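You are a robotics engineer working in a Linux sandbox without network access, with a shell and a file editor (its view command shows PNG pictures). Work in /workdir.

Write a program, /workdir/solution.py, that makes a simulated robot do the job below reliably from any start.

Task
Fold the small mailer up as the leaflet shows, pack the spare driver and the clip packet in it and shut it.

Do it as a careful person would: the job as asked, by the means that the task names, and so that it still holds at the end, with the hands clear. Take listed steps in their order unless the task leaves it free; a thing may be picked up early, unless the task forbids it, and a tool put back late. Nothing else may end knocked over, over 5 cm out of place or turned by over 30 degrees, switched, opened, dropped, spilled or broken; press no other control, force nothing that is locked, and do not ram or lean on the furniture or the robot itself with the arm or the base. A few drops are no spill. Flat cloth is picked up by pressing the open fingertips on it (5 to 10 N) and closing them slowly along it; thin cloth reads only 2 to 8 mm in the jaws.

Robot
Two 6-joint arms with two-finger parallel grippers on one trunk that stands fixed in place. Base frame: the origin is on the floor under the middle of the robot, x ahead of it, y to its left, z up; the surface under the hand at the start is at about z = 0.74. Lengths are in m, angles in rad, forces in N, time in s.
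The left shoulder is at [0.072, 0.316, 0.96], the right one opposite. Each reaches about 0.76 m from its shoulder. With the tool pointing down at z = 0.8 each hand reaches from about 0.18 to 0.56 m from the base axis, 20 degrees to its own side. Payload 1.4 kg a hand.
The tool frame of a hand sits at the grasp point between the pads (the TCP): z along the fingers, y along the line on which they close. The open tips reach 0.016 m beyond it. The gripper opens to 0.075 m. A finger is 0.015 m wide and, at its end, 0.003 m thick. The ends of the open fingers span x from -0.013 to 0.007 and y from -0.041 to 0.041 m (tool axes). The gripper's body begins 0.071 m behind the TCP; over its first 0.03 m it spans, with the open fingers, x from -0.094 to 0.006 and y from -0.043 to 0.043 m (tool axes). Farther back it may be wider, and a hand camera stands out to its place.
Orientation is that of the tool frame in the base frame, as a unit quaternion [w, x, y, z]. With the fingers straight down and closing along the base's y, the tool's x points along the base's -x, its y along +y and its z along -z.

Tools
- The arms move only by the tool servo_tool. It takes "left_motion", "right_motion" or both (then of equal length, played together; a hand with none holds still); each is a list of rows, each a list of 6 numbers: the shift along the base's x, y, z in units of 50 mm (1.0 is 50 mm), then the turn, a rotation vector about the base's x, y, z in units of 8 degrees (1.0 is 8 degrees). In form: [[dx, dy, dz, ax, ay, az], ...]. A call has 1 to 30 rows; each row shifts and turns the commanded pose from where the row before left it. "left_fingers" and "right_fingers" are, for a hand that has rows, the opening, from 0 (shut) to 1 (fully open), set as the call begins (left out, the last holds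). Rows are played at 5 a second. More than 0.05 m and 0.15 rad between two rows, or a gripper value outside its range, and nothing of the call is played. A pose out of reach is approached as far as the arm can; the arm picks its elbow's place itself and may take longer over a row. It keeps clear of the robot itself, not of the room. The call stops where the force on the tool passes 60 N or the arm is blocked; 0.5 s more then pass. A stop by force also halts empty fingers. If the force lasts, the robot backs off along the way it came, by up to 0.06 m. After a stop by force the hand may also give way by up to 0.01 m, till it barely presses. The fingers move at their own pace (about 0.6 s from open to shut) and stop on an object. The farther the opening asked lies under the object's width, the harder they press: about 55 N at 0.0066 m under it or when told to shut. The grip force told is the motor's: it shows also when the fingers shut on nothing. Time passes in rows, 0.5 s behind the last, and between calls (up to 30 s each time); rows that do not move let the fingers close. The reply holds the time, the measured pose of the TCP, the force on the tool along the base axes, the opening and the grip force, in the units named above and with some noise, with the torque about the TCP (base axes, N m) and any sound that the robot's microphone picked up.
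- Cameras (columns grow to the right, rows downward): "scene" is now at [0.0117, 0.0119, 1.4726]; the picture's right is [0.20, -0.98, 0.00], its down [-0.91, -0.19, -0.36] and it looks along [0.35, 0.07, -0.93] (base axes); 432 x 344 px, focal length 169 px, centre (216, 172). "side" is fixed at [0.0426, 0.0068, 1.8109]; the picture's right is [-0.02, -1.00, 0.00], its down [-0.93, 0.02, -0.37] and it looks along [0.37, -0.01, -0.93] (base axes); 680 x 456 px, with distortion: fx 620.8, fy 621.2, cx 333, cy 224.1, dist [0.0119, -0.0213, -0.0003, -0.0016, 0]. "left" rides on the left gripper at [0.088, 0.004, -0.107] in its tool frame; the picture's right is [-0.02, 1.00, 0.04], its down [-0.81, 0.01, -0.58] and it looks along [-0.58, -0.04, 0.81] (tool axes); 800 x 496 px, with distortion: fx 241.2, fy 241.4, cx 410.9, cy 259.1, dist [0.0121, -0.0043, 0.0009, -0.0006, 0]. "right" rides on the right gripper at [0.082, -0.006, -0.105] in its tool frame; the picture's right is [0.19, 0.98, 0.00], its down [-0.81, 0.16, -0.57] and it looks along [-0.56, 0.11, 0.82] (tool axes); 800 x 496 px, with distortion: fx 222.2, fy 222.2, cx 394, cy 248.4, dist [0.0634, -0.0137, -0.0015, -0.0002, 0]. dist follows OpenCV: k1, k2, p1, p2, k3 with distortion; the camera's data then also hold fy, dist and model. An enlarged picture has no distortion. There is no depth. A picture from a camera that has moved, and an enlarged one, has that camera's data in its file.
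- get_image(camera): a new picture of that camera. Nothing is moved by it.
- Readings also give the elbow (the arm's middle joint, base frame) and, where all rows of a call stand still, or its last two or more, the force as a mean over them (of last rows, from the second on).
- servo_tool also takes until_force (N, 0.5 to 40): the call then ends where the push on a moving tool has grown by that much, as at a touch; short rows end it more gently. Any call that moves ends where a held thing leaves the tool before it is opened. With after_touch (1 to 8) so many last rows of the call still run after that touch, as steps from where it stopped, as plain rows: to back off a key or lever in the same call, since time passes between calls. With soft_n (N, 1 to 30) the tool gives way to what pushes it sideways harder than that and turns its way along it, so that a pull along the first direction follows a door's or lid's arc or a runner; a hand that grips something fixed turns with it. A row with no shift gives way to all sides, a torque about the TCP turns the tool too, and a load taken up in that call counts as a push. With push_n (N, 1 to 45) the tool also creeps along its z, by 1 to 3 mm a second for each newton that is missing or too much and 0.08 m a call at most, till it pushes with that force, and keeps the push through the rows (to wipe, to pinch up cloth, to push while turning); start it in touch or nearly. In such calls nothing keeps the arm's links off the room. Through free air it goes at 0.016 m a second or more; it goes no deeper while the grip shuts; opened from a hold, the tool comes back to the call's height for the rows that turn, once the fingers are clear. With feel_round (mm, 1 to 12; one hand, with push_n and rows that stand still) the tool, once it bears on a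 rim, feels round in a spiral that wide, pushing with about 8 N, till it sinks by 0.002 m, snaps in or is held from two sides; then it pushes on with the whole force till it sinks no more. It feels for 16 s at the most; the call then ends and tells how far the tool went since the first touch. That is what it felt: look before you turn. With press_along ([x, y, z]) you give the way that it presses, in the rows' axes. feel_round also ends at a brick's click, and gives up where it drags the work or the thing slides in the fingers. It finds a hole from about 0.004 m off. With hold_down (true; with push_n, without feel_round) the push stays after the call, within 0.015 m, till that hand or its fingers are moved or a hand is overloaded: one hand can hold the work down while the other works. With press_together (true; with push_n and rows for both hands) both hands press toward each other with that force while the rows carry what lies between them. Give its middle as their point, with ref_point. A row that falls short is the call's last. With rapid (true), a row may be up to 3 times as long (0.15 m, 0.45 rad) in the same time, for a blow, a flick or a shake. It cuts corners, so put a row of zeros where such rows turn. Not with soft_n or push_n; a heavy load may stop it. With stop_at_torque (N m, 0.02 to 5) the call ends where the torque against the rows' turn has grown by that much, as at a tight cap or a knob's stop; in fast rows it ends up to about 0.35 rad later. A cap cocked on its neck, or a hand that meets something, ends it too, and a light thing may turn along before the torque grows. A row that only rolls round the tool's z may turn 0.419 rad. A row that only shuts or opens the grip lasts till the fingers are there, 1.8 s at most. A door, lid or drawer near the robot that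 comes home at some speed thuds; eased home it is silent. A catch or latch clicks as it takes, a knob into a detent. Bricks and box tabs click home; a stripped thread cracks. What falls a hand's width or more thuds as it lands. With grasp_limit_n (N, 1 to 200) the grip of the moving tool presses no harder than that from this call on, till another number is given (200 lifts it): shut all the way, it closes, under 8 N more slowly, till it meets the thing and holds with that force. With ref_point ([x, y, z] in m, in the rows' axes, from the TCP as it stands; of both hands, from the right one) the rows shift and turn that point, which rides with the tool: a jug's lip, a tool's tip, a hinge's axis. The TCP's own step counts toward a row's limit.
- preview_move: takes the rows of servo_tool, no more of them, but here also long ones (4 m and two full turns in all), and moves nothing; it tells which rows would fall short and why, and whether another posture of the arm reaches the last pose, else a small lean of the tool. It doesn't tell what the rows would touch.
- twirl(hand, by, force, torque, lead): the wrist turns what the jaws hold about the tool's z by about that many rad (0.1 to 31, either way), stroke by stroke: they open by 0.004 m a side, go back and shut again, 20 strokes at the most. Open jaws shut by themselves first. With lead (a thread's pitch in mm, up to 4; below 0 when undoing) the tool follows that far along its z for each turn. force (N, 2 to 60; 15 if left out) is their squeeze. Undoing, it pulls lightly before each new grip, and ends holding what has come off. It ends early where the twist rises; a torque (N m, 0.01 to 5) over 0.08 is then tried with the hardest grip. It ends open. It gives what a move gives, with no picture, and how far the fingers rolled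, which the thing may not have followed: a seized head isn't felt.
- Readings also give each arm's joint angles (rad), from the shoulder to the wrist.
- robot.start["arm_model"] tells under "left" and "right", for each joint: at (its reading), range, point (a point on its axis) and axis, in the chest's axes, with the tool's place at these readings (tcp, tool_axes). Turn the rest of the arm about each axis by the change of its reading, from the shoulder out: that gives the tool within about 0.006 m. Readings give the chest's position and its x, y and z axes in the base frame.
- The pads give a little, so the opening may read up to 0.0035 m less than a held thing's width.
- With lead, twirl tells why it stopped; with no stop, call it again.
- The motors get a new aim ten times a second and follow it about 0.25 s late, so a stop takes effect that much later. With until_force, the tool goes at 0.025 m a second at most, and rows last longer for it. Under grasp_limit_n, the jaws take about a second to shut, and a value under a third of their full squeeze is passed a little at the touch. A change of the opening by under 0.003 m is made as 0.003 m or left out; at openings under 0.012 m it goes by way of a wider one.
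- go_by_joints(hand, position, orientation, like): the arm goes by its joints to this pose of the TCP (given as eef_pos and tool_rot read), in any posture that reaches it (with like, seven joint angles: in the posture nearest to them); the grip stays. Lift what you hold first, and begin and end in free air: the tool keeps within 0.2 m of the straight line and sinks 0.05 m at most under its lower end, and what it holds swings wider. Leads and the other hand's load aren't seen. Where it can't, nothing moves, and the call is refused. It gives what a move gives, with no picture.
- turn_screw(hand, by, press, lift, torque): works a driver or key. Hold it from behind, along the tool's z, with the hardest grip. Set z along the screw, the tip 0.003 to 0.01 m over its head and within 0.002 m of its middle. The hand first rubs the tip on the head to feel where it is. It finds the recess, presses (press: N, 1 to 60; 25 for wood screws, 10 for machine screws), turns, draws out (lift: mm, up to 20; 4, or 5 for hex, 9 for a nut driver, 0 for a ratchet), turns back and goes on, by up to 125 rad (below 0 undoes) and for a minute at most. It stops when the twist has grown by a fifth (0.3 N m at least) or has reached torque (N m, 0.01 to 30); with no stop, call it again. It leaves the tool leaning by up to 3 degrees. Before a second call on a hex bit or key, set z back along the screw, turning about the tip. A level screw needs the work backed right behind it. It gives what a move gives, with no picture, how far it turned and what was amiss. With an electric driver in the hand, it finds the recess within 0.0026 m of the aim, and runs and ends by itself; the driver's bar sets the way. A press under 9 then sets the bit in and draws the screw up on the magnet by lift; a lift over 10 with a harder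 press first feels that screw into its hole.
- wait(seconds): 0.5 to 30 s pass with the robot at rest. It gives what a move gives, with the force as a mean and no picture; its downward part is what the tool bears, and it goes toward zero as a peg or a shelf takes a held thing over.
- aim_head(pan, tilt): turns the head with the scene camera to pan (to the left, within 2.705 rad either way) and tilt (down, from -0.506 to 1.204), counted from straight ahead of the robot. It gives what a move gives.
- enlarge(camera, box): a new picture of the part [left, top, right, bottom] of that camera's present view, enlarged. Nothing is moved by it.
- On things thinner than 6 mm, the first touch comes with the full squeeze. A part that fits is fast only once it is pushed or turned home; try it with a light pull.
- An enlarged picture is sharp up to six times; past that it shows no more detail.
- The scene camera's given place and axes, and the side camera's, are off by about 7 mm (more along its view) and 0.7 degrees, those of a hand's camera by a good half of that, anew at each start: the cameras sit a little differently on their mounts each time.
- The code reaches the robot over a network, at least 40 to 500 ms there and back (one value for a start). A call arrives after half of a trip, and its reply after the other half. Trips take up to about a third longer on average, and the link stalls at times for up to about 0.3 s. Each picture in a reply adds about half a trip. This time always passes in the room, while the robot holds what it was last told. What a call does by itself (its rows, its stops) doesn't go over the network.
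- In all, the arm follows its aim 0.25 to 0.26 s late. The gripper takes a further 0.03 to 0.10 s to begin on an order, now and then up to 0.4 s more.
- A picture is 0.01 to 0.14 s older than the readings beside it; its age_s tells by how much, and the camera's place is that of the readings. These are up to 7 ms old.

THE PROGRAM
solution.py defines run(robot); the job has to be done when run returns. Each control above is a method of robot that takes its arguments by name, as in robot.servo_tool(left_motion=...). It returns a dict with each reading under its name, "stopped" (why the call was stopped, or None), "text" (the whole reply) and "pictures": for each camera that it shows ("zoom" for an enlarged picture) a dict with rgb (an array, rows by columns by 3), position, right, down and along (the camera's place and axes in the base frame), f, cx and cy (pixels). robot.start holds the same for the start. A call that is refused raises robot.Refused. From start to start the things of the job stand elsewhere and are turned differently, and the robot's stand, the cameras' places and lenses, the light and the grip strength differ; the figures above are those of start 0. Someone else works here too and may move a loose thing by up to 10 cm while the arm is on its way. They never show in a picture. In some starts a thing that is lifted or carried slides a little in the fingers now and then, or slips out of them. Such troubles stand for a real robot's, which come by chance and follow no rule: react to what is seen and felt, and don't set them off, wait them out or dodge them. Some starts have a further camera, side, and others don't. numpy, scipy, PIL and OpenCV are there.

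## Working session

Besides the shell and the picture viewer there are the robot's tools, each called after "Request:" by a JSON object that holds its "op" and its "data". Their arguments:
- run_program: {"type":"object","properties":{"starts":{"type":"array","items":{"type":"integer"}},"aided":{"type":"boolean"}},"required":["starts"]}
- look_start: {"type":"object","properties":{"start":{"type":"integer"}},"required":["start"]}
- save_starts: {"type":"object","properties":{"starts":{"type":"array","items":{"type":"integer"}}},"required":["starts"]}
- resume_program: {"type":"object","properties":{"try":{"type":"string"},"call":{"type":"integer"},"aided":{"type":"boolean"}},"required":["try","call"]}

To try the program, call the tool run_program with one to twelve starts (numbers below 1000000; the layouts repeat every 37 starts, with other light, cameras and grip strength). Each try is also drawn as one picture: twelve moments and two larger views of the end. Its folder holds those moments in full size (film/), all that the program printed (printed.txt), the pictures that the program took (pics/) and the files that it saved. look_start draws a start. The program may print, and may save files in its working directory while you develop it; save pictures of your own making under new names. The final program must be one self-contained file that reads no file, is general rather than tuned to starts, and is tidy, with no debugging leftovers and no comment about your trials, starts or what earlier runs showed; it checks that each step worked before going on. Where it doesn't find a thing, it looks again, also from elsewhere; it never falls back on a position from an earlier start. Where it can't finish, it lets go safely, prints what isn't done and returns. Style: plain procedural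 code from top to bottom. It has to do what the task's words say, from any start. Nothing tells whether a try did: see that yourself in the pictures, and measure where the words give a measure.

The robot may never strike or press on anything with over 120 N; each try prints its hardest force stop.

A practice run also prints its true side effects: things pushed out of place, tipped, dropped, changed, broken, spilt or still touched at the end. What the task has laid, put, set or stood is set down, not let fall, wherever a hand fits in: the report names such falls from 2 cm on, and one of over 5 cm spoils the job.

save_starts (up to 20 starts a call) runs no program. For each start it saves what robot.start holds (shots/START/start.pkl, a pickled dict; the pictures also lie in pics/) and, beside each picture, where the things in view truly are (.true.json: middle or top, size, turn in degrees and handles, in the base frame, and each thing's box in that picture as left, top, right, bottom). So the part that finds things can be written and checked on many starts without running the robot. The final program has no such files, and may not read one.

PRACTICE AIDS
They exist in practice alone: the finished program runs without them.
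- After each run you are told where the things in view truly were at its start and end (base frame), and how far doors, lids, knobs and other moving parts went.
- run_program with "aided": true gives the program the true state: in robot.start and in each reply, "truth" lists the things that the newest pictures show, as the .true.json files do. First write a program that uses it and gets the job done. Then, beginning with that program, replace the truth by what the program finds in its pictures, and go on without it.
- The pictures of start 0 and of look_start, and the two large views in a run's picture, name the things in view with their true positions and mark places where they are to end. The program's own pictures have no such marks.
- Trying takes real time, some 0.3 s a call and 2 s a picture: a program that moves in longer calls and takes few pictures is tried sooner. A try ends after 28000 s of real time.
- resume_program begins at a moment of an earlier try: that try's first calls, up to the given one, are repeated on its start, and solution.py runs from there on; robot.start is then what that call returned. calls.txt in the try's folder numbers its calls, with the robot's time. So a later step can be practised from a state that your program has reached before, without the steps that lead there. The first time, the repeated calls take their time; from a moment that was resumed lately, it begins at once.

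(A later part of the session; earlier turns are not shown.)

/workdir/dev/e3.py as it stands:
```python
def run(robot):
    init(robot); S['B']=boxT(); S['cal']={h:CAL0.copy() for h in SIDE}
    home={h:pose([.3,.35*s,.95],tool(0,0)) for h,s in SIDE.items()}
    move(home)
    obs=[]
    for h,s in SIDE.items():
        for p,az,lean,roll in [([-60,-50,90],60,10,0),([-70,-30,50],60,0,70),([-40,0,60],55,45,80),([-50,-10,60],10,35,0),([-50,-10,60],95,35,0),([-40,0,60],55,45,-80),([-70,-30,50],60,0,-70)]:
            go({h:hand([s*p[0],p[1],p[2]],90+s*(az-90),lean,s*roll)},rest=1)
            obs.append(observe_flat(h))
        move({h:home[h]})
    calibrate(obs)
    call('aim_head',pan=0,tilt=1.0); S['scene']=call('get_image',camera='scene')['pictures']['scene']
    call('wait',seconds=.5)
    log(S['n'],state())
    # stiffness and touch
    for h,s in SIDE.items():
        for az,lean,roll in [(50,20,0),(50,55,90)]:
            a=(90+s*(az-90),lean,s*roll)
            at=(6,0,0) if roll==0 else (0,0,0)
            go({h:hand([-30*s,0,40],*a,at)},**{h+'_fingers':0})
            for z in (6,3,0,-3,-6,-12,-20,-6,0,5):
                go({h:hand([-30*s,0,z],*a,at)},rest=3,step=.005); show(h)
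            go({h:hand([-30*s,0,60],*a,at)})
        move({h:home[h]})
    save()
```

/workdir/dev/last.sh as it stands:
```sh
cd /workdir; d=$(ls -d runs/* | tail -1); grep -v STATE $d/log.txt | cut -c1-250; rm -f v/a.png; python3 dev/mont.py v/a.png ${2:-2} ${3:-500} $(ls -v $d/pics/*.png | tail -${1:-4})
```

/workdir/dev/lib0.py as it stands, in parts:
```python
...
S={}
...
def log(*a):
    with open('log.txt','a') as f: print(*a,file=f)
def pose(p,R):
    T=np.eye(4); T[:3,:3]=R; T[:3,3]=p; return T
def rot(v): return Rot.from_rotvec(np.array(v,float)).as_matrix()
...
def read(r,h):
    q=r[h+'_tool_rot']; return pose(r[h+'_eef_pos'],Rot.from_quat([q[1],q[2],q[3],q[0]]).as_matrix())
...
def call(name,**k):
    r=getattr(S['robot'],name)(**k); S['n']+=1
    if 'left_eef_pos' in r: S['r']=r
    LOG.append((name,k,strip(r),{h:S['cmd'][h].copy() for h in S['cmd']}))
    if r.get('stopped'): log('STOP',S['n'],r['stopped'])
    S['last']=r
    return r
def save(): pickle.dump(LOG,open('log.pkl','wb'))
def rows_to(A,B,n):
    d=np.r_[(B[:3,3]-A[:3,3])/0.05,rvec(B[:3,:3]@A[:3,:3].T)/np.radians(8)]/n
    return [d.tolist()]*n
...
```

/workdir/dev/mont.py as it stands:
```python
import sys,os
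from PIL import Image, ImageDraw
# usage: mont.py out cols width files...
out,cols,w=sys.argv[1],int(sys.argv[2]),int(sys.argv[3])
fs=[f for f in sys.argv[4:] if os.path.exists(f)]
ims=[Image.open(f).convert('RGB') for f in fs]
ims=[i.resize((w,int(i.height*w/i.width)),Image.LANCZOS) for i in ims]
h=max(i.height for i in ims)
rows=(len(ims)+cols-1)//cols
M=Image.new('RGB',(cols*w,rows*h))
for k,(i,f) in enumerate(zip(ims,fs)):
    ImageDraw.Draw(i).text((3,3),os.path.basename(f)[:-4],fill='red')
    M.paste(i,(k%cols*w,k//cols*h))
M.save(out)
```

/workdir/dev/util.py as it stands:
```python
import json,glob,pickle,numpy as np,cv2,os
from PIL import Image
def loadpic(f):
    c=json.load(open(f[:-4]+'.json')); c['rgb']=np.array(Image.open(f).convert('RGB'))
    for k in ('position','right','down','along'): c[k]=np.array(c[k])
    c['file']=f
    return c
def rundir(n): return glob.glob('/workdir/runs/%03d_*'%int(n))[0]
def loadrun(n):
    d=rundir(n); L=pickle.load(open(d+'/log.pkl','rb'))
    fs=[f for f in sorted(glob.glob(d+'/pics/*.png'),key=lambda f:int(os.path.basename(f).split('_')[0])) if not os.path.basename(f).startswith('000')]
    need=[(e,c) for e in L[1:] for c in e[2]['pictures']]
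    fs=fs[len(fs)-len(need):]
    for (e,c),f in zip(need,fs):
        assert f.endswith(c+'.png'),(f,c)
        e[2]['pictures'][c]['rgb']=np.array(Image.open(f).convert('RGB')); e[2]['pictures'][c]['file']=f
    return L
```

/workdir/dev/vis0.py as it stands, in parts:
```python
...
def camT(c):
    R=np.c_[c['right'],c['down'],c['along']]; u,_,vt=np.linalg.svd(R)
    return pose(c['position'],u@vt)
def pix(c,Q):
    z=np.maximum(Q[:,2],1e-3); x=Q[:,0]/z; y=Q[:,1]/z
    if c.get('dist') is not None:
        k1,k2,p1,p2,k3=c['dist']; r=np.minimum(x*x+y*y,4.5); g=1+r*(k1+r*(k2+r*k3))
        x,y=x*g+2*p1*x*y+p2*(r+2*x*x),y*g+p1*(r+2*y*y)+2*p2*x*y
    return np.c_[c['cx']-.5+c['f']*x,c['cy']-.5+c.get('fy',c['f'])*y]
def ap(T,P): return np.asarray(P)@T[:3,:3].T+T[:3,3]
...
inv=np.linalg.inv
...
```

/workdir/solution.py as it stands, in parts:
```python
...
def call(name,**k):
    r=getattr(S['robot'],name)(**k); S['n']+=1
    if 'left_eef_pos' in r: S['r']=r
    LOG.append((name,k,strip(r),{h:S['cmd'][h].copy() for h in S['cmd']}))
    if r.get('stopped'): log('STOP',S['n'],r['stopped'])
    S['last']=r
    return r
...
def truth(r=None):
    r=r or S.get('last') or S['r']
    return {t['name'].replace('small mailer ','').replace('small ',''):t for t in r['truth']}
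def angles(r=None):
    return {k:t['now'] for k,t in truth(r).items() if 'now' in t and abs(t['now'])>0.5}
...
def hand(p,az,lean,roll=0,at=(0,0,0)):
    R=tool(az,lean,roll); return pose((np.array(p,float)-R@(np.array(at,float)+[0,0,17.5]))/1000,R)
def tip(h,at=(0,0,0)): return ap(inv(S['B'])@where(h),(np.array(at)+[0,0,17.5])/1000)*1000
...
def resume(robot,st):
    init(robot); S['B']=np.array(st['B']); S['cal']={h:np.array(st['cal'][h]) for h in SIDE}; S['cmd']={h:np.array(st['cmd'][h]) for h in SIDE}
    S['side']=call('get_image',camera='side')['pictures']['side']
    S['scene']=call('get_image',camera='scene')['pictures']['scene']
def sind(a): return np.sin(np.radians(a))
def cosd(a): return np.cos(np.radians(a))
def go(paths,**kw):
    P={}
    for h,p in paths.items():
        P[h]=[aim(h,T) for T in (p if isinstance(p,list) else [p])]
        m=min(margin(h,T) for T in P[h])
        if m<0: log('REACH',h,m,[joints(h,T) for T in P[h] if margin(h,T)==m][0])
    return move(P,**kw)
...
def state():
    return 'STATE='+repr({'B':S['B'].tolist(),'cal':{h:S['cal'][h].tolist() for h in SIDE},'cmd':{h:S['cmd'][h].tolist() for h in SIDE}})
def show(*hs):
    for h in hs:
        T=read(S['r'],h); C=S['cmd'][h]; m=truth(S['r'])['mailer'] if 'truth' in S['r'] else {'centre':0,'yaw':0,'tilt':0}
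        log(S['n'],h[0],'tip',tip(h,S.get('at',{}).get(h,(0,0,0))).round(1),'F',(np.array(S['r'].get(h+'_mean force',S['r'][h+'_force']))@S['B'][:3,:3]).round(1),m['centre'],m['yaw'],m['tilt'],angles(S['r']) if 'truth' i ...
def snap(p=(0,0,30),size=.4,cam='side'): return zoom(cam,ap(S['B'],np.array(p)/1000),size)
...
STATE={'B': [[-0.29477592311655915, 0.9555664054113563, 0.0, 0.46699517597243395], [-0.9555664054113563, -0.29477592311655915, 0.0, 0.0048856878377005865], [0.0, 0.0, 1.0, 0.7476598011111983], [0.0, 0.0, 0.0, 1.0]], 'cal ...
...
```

View /workdir/v/a.png

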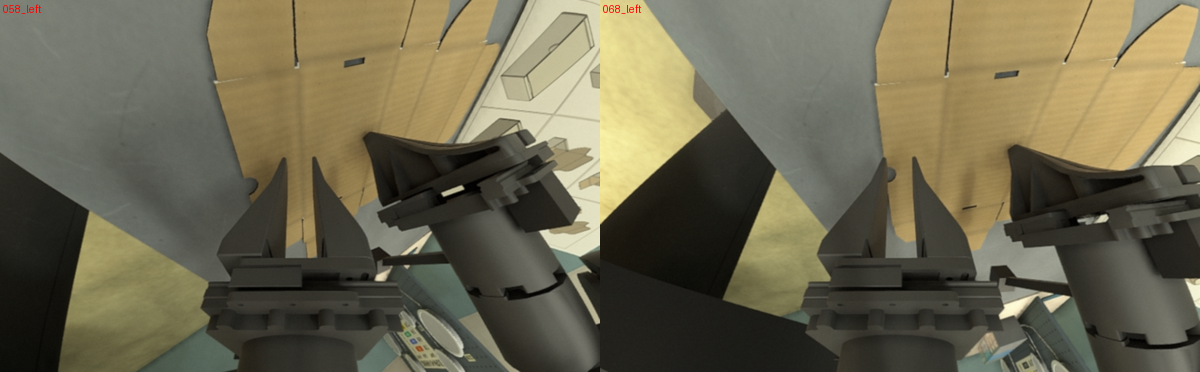

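```bash
cd /workdir/dev
python3 -c "
from util import *
exec(open('lib0.py').read()); exec(open('vis0.py').read())
d=pickle.load(open(f'../shots/16/start.pkl','rb')); c=d['pictures']['side']
B=pose([0.461, 0.066, 0.735],rot([0,0,np.radians(-69)]))
Y,X=np.meshgrid(np.arange(.3,-.2,-.001),np.arange(-.35,.35,.001),indexing='ij')
uv=pix(c,ap(inv(camT(c))@B,np.c_[X.ravel(),Y.ravel(),np.zeros(X.size)])).astype(np.float32).reshape(X.shape+(2,))
Image.fromarray(cv2.remap(c['rgb'],uv,None,cv2.INTER_LINEAR)).save('../v/a.png')
"
python3 - <<'E'
s=open('e3.py').read()
s=s[:s.index('    # stiffness')]+'    save()\n'
open('ecal.py','w').write(s)
s=open('lib0.py').read()
s=s.replace("    S['last']=r\n","    S['last']=r\n    for l in r['text'].split('\\n'):\n        if name not in('enlarge','preview_move') and not l.startswith(('left_','right_','chest','head','clock','taken','left joints allow','right joints allow')): log('TEXT',S['n'],l)\n")
open('lib0.py','w').write(s)
E
cd ..; cat dev/{lib0,vis0,kin,ecal}.py > solution.py
```

```text
(no output)
```

Request:
{"op": "run_program", "data": {"starts": [16], "aided": true}}

```text
start 16: the program ran to its end; ended at 68 s after 34 calls; force stops 0; side effects: none; picture: runs/011_start16/film.png
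truly, at the start (base frame, m): small mailer middle [0.461, 0.066, 0.735], turned -69.0 degrees; spare driver middle [0.463, -0.136, 0.742], turned -58.0 degrees; small mailer inside top [0.464, 0.067, 0.736], turned -69.0 degrees; clip packet middle [0.419, 0.393, 0.741], turned 6.0 degrees; small mailer left front ear middle [0.349, 0.139, 0.735], turned to -0.0 degrees (shut 90.0, open 0.0); small mailer left wall top middle [0.408, 0.206, 0.735], turned to -0.0 degrees (shut 90.0, open 0.0); small mailer left inner wall middle [0.397, 0.236, 0.735], turned to -0.0 degrees (shut 90.0, open 0.0); small mailer left outer wall middle [0.419, 0.176, 0.735], turned to -0.0 degrees (shut 90.0, open 0.0); small mailer front wall middle [0.386, 0.038, 0.735], turned to 0.0 degrees (shut 90.0, open 0.0); small mailer left back ear middle [0.497, 0.194, 0.735], turned to 0.0 degrees (shut 90.0, open 0.0); small mailer back wall middle [0.536, 0.095, 0.735], turned to -0.0 degrees (shut 90.0, open 0.0); small mailer right front ear middle [0.425, -0.062, 0.735], turned to -0.0 degrees (shut 90.0, open 0.0); small mailer left lid wing middle [0.576, 0.214, 0.735], turned to 0.0 degrees (shut 90.0, open 0.0); small mailer right outer wall middle [0.502, -0.044, 0.735], turned to -0.0 degrees (shut 90.0, open 0.0); small mailer lid middle [0.61, 0.122, 0.735], turned to -0.0 degrees (shut 90.0, open 0.0); small mailer right wall top middle [0.514, -0.074, 0.735], turned to -0.0 degrees (shut 90.0, open 0.0)
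truly, at the end (base frame, m): small mailer middle [0.461, 0.066, 0.735], turned -69.0 degrees; spare driver middle [0.463, -0.136, 0.742], turned -58.0 degrees; small mailer inside top [0.464, 0.067, 0.736], turned -69.0 degrees; clip packet middle [0.419, 0.393, 0.741], turned 6.0 degrees; small mailer left inner wall middle [0.397, 0.236, 0.735], turned to -0.0 degrees (shut 90.0, open 0.0); small mailer left wall top middle [0.408, 0.206, 0.735], turned to -0.0 degrees (shut 90.0, open 0.0); small mailer left outer wall middle [0.419, 0.176, 0.735], turned to -0.0 degrees (shut 90.0, open 0.0); small mailer left front ear middle [0.349, 0.139, 0.735], turned to -0.0 degrees (shut 90.0, open 0.0); small mailer left back ear middle [0.497, 0.194, 0.735], turned to 0.0 degrees (shut 90.0, open 0.0); small mailer left lid wing middle [0.576, 0.214, 0.735], turned to 0.0 degrees (shut 90.0, open 0.0); small mailer right front ear middle [0.425, -0.062, 0.735], turned to -0.0 degrees (shut 90.0, open 0.0); small mailer front wall middle [0.386, 0.038, 0.735], turned to 0.0 degrees (shut 90.0, open 0.0); small mailer right inner wall middle [0.525, -0.104, 0.735], turned to -0.0 degrees (shut 90.0, open 0.0); small mailer back wall middle [0.536, 0.095, 0.735], turned to -0.0 degrees (shut 90.0, open 0.0); small mailer right wall top middle [0.514, -0.074, 0.735], turned to -0.0 degrees (shut 90.0, open 0.0); small mailer right outer wall middle [0.502, -0.044, 0.735], turned to -0.0 degrees (shut 90.0, open 0.0)
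truly, parts that move: small mailer left front ear turns from 90 (shut) to 0 (open) degrees: -0 at the start, -0 to -0 on the way, -0 at the end; small mailer left wall top turns from 90 (shut) to 0 (open) degrees: -0 at the start, -0 to -0 on the way, -0 at the end; small mailer left inner wall turns from 90 (shut) to 0 (open) degrees: -0 at the start, -0 to -0 on the way, -0 at the end; small mailer left outer wall turns from 90 (shut) to 0 (open) degrees: -0 at the start, -0 to -0 on the way, -0 at the end; small mailer front wall turns from 90 (shut) to 0 (open) degrees: 0 at the start, 0 to 0 on the way, 0 at the end; small mailer left back ear turns from 90 (shut) to 0 (open) degrees: 0 at the start, 0 to 0 on the way, 0 at the end; small mailer back wall turns from 90 (shut) to 0 (open) degrees: -0 at the start, -0 to -0 on the way, -0 at the end; small mailer right front ear turns from 90 (shut) to 0 (open) degrees: -0 at the start, -0 to -0 on the way, -0 at the end
```

```bash
cd /workdir; d=$(ls -d runs/* | tail -1); cut -c1-110 $d/log.txt; grep STATE $d/log.txt | cut -d' ' -f2- > dev/st16.py
```

```text
flat left 273 0.13471678411708493 [298.4294 237.0815 450.0059 212.5515]
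flat left 175 0.14609681266339541 [298.4625 236.9695 449.7933 212.7484]
flat left 186 0.0739842189354139 None
flat left 264 0.1150275039424203 [304.4563 237.8376 449.8341 212.9001]
flat left 242 0.11557589968651157 [298.3885 237.0142 449.7883 212.3446]
flat left 229 0.15284464442328227 None
flat left 163 0.1576781452451768 None
flat right 239 0.12914418763037483 [317.7702 232.3633 442.0833 250.0223]
flat right 183 0.14052651403355945 [317.7402 232.4524 442.0788 249.9097]
flat right 233 0.091823447464641 [317.8809 232.34   442.1641 250.1142]
flat right 269 0.12286858737455603 [317.8552 232.4888 442.0704 250.1056]
flat right 282 0.10962235240016588 [317.6372 232.4017 442.0898 250.1697]
flat right 245 0.1228642860972849 [317.4976 232.2351 442.0469 250.1908]
flat right 211 0.12942319248301815 None
cal cost 49.5349272465083 140 [-0.0013 -0.0092  0.0011 -0.0102]
34 STATE={'B': [[0.3488380556525947, 0.937183018907469, 0.0, 0.45193463632667674], [-0.9371830189074689, 0.348
```

View /workdir/v/a.png

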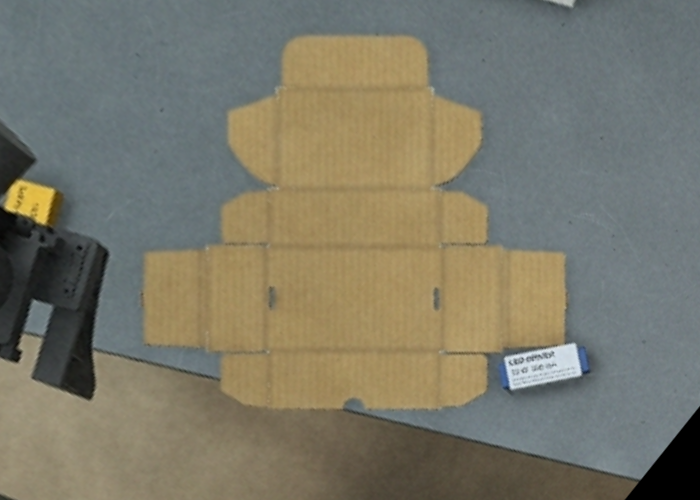

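```bash
cd /workdir; cat > dev/e6.py <<'E'
def run(robot):
    resume(robot,STATE)
    H=lambda z:hand([40,12,z],170,20,0,(6,0,0))
    f=lambda y,z: hand([-72,y,z],80,50,-90)
    go({'right':H(60),'left':f(-135,50)},right_fingers=0,left_fingers=0)
    go({'right':[H(4),H(2)]+[(H(2),[0,0,-F]) for F in (5,10,15,20)]},rest=2,step=.015); show('right')
    go({'left':[f(-130,-9),f(-103,-9)]},rest=2,step=.01); show('left')
    def arc(a,r=50): return f(-51.5-r*cosd(a)-4*sind(a),r*sind(a)-4*cosd(a))
    for a in (0,5,10,20,30,20,10,0,-5,30,45,60,45,30,15,0,60,75,90,105,90,75,60,45,30,15,105,120,135,120,105,90,75,60,45,30):
        go({'left':[arc(b) for b in np.linspace(S.get('a',-5),a,1+int(abs(a-S.get('a',-5))/5))[1:]]},step=.008,rest=2); S['a']=a; log(a,tip('left').round(1),(np.array(S['r']['left_mean force'])@S['B'][:3,:3]).round(1),angles(),truth()['mailer']['yaw'],truth()['mailer']['tilt'])
    call('wait',seconds=5); show('left')
    call('wait',seconds=30); show('left')
    call('wait',seconds=30); show('left')
    call('get_image',camera='left'); call('get_image',camera='right'); snap(cam='scene')
    call('wait',seconds=.5)
    log(S['n'],state())
    save()
E
cat dev/{lib0,vis0,kin,st16,e6}.py > solution.py
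```

```text
(no output)
```

Request:
{"op": "resume_program", "data": {"try": "011_start16", "call": 34, "aided": true}}

```text
start 16: the program ran to its end; ended at 228 s after 48 calls; force stops 0; side effects: spares is still touched; picture: runs/012_start16/film.png
truly, at the start (base frame, m): small mailer middle [0.461, 0.066, 0.735], turned -69.0 degrees; spare driver middle [0.463, -0.136, 0.742], turned -58.0 degrees; small mailer inside top [0.464, 0.067, 0.736], turned -69.0 degrees; clip packet middle [0.419, 0.393, 0.741], turned 6.0 degrees; small mailer left front ear middle [0.349, 0.139, 0.735], turned to -0.0 degrees (shut 90.0, open 0.0); small mailer left wall top middle [0.408, 0.206, 0.735], turned to -0.0 degrees (shut 90.0, open 0.0); small mailer left inner wall middle [0.397, 0.236, 0.735], turned to -0.0 degrees (shut 90.0, open 0.0); small mailer left outer wall middle [0.419, 0.176, 0.735], turned to -0.0 degrees (shut 90.0, open 0.0); small mailer front wall middle [0.386, 0.038, 0.735], turned to 0.0 degrees (shut 90.0, open 0.0); small mailer left back ear middle [0.497, 0.194, 0.735], turned to 0.0 degrees (shut 90.0, open 0.0); small mailer back wall middle [0.536, 0.095, 0.735], turned to -0.0 degrees (shut 90.0, open 0.0); small mailer right front ear middle [0.425, -0.062, 0.735], turned to -0.0 degrees (shut 90.0, open 0.0); small mailer left lid wing middle [0.576, 0.214, 0.735], turned to 0.0 degrees (shut 90.0, open 0.0); small mailer right outer wall middle [0.502, -0.044, 0.735], turned to -0.0 degrees (shut 90.0, open 0.0); small mailer lid middle [0.61, 0.122, 0.735], turned to -0.0 degrees (shut 90.0, open 0.0); small mailer right wall top middle [0.514, -0.074, 0.735], turned to -0.0 degrees (shut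 90.0, open 0.0)
truly, at the end (base frame, m): small mailer middle [0.46, 0.065, 0.735], turned -69.0 degrees; spare driver middle [0.463, -0.136, 0.742], turned -58.0 degrees; small mailer inside top [0.464, 0.067, 0.736], turned -69.0 degrees; clip packet middle [0.419, 0.393, 0.741], turned 6.0 degrees; small mailer right front ear middle [0.424, -0.063, 0.735], turned to 0.0 degrees (shut 90.0, open 0.0); small mailer right outer wall middle [0.502, -0.045, 0.735], turned to 0.0 degrees (shut 90.0, open 0.0); small mailer left front ear middle [0.348, 0.137, 0.735], turned to -0.0 degrees (shut 90.0, open 0.0); small mailer right wall top middle [0.513, -0.075, 0.735], turned to -0.0 degrees (shut 90.0, open 0.0); small mailer front wall middle [0.385, 0.037, 0.735], turned to 0.0 degrees (shut 90.0, open 0.0); small mailer right inner wall middle [0.524, -0.104, 0.735], turned to -0.0 degrees (shut 90.0, open 0.0); small mailer left outer wall middle [0.418, 0.175, 0.735], turned to -0.0 degrees (shut 90.0, open 0.0); small mailer left wall top middle [0.406, 0.205, 0.735], turned to -0.0 degrees (shut 90.0, open 0.0); small mailer right back ear middle [0.572, -0.007, 0.735], turned to 0.0 degrees (shut 90.0, open 0.0); small mailer left inner wall middle [0.395, 0.235, 0.735], turned to -0.0 degrees (shut 90.0, open 0.0); small mailer back wall middle [0.535, 0.094, 0.735], turned to -0.0 degrees (shut 90.0, open 0.0); small mailer left back ear middle [0.495, 0.194, 0.735], turned to -0.0 degrees (shut 90.0, open 0.0)
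truly, parts that move: small mailer left front ear turns from 90 (shut) to 0 (open) degrees: -0 at the start, -0 to -0 on the way, -0 at the end; small mailer left wall top turns from 90 (shut) to 0 (open) degrees: -0 at the start, -0 to -0 on the way, -0 at the end; small mailer left inner wall turns from 90 (shut) to 0 (open) degrees: -0 at the start, -0 to -0 on the way, -0 at the end; small mailer left outer wall turns from 90 (shut) to 0 (open) degrees: -0 at the start, -0 to -0 on the way, -0 at the end; small mailer front wall turns from 90 (shut) to 0 (open) degrees: 0 at the start, 0 to 0 on the way, 0 at the end; small mailer left back ear turns from 90 (shut) to 0 (open) degrees: 0 at the start, 0 to 0 on the way, -0 at the end; small mailer back wall turns from 90 (shut) to 0 (open) degrees: -0 at the start, -0 to -0 on the way, -0 at the end; small mailer right front ear turns from 90 (shut) to 0 (open) degrees: -0 at the start, -0 to -0 on the way, 0 at the end
```

```bash
bash /workdir/dev/last.sh 3 3 560
```

```text
REACH left -0.6437744793192812 [-1.146   0.3414  2.6478 -0.1632 -0.8754 -2.6938]
TEXT 3 left hand out of reach, approached as far as the arm can: row 14 (row 14: joint 6 at its end (1 is at the shoulder); short by 0.016 m and 0.087 rad)
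4 r tip [ 80.9 -42.9  -2.7] F [-1.4  0.  20. ] [0.461, 0.066, 0.735] -69.0 0 {}
REACH left -0.6146962224905943 [-1.1254  0.6717  2.6337 -0.4999 -0.8692 -2.6647]
5 l tip [-114.3  -90.2   17.7] F [-0.3 -0.9  1.1] [0.461, 0.066, 0.735] -69.0 0 {}
REACH left -0.44738003574660645 [-1.0005  0.6611  2.6505 -0.6275 -0.8233 -2.4974]
0 [-114.9  -88.6   22.2] [-0.  -0.3 -1.3] {} -69.0 0
REACH left -0.44806462312903683 [-1.001   0.6358  2.6545 -0.6059 -0.8235 -2.4981]
5 [-114.8  -88.2   25.4] [-0.7  0.2 -1.9] {} -69.0 0
REACH left -0.4466653478772633 [-0.9999  0.6108  2.6581 -0.5855 -0.823  -2.4967]
10 [-114.3  -87.8   30.2] [-0.3 -0.5 -1.5] {} -69.0 0
REACH left -0.4432006920061964 [-0.9972  0.5862  2.6613 -0.5666 -0.8219 -2.4932]
20 [-115.4  -86.6   38.3] [ 0.1 -0.6 -2.5] {} -69.0 0
REACH left -0.43029098802329013 [-0.987   0.5391  2.6662 -0.5337 -0.8175 -2.4803]
30 [-115.5  -83.9   46.4] [ 0.8 -0.7 -2.3] {} -69.0 0
REACH left -0.43771767758058555 [-0.9929  0.5623  2.664  -0.5493 -0.82   -2.4877]
20 [-113.4  -86.2   39.5] [-0.1  0.9  1.2] {} -69.0 0
REACH left -0.4466653478772633 [-0.9999  0.6108  2.6581 -0.5855 -0.823  -2.4967]
10 [-113.8  -88.1   30.4] [-0.3  0.2  0.6] {} -69.0 0
REACH left -0.44806462312903683 [-1.001   0.6358  2.6545 -0.6059 -0.8235 -2.4981]
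0 [-113.5  -87.9   22.4] [ 0.5 -0.1  1.7] {} -69.0 0
REACH left -0.44462196259183173 [-0.9983  0.6863  2.6461 -0.6503 -0.8223 -2.4946]
-5 [-114.7  -87.9   17.6] [-0.1 -0.4  1.1] {} -69.0 0
REACH left -0.44806462312903683 [-1.001   0.6358  2.6545 -0.6059 -0.8235 -2.4981]
30 [-114.1  -83.4   46.1] [-0.  -0.2 -1.6] {} -69.0 0
REACH left -0.4100343526852197 [-0.9708  0.4963  2.6693 -0.5082 -0.8104 -2.46  ]
45 [-114.6  -76.3   57.4] [-0.1 -0.5 -1.6] {} -69.0 0
REACH left -0.36832211154825556 [-0.9368  0.4432  2.6702 -0.4851 -0.7948 -2.4183]
60 [-114.6  -67.8   65.3] [ 0.3 -0.4 -1.4] {} -69.0 0
REACH left -0.38351208416137617 [-0.9493  0.4592  2.6704 -0.4908 -0.8006 -2.4335]
45 [-113.1  -76.2   58.6] [-0.3  0.6  1.4] {} -69.0 0
REACH left -0.42102151902414375 [-0.9796  0.5171  2.668  -0.52   -0.8143 -2.471 ]
30 [-113.7  -83.9   46. ] [-0.2  0.7  0.9] {} -69.0 0
REACH left -0.4432006920061964 [-0.9972  0.5862  2.6613 -0.5666 -0.8219 -2.4932]
15 [-114.1  -87.2   35.5] [-0.1  0.1  1.9] {} -69.0 0
REACH left -0.44806462312903683 [-1.001   0.6358  2.6545 -0.6059 -0.8235 -2.4981]
0 [-114.2  -88.    22.6] [0.4 0.3 0.8] {} -69.0 0
REACH left -0.44806462312903683 [-1.001   0.6358  2.6545 -0.6059 -0.8235 -2.4981]
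60 [-115.   -66.6   66.8] [ 0.2 -0.6 -1.8] {} -69.0 0
REACH left -0.3173349427583223 [-0.8937  0.4074  2.6664 -0.4804 -0.7739 -2.3673]
75 [-114.7  -55.5   72.7] [-0.6 -1.  -0.5] {} -69.0 0
REACH left -0.2623635716075601 [-0.8454  0.3915  2.6582 -0.4928 -0.7489 -2.3124]
90 [-114.2  -42.3   75.6] [-0.9 -1.1  0.6] {} -69.0 0
REACH left -0.20829833296050904 [-0.7957  0.3961  2.646  -0.52   -0.7217 -2.2583]
105 [-114.4  -29.3   74.9] [-0.7 -1.5  1.2] {} -69.0 0
REACH left -0.22595655653987734 [-0.8122  0.3923  2.6505 -0.5095 -0.7309 -2.276 ]
90 [-112.6  -41.3   74.8] [ 0.7  1.  -0.6] {} -69.0 0
REACH left -0.28081100801553127 [-0.8619  0.3945  2.6614 -0.4868 -0.7575 -2.3308]
75 [-113.7  -54.8   71.8] [0.5 1.4 0.5] {} -69.0 0
REACH left -0.33503473335905154 [-0.9089  0.4172  2.6682 -0.48   -0.7814 -2.385 ]
60 [-112.8  -65.    67.4] [0.1 0.9 0.9] {} -69.0 0
REACH left -0.38351208416137617 [-0.9493  0.4592  2.6704 -0.4908 -0.8006 -2.4335]
45 [-113.5  -76.4   58.1] [0.1 0.3 1.4] {} -69.0 0
REACH left -0.42102151902414375 [-0.9796  0.5171  2.668  -0.52   -0.8143 -2.471 ]
30 [-112.9  -82.9   47.6] [-0.3  0.2  1.6] {} -69.0 0
REACH left -0.4432006920061964 [-0.9972  0.5862  2.6613 -0.5666 -0.8219 -2.4932]
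15 [-113.3  -87.1   35.4] [-0.6  0.1  1.5] {} -69.0 0
REACH left -0.43771767758058555 [-0.9929  0.5623  2.664  -0.5493 -0.82   -2.4877]
105 [-114.7  -29.8   75.4] [-0.5 -1.2  1. ] {} -69.0 0
REACH left -0.15897918802950617 [-0.7484  0.4201  2.6306 -0.5593 -0.6946 -2.209 ]
120 [-114.9  -17.2   71.4] [-0.6 -1.1  0.4] {} -69.0 0
REACH left -0.11698571123782209 [-0.7065  0.4606  2.6129 -0.6074 -0.6696 -2.167 ]
135 [-115.3   -6.1   63.7] [-0.7 -1.1  0.9] {} -69.0 0
REACH left -0.13005917415488 [-0.7197  0.4455  2.619  -0.5906 -0.6775 -2.1801]
120 [-112.9  -14.6   70.7] [ 0.7  1.2 -1.5] {} -69.0 0
REACH left -0.17470692742509986 [-0.7637  0.4101  2.636  -0.545  -0.7035 -2.2247]
105 [-112.8  -27.5   74.8] [ 0.6  1.6 -1.7] {} -69.0 0
REACH left -0.22595655653987734 [-0.8122  0.3923  2.6505 -0.5095 -0.7309 -2.276 ]
90 [-114.1  -40.7   74.6] [ 0.7  1.1 -1.1] {} -69.0 0
REACH left -0.28081100801553127 [-0.8619  0.3945  2.6614 -0.4868 -0.7575 -2.3308]
75 [-114.1  -54.8   71.3] [0.5 1.  0. ] {} -69.0 0
REACH left -0.33503473335905154 [-0.9089  0.4172  2.6682 -0.48   -0.7814 -2.385 ]
60 [-112.9  -65.6   67.3] [-0.2  0.7 -0. ] {} -69.0 0
REACH left -0.38351208416137617 [-0.9493  0.4592  2.6704 -0.4908 -0.8006 -2.4335]
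45 [-113.9  -75.7   57.8] [0.1 0.6 0.7] {} -69.0 0
REACH left -0.42102151902414375 [-0.9796  0.5171  2.668  -0.52   -0.8143 -2.471 ]
30 [-114.4  -82.4   47.6] [-0.  -0.1  2.2] {} -69.0 0
42 l tip [-114.1  -82.8   47.4] F [-0.1  0.2  0.1] [0.46, 0.065, 0.735] -69.0 0 {}
43 l tip [-114.1  -82.8   47.4] F [-0.1  0.1  0.1] [0.46, 0.065, 0.735] -69.0 0 {}
44 l tip [-114.1  -82.8   47.4] F [-0.1  0.1  0.1] [0.46, 0.065, 0.735] -69.0 0 {}
```

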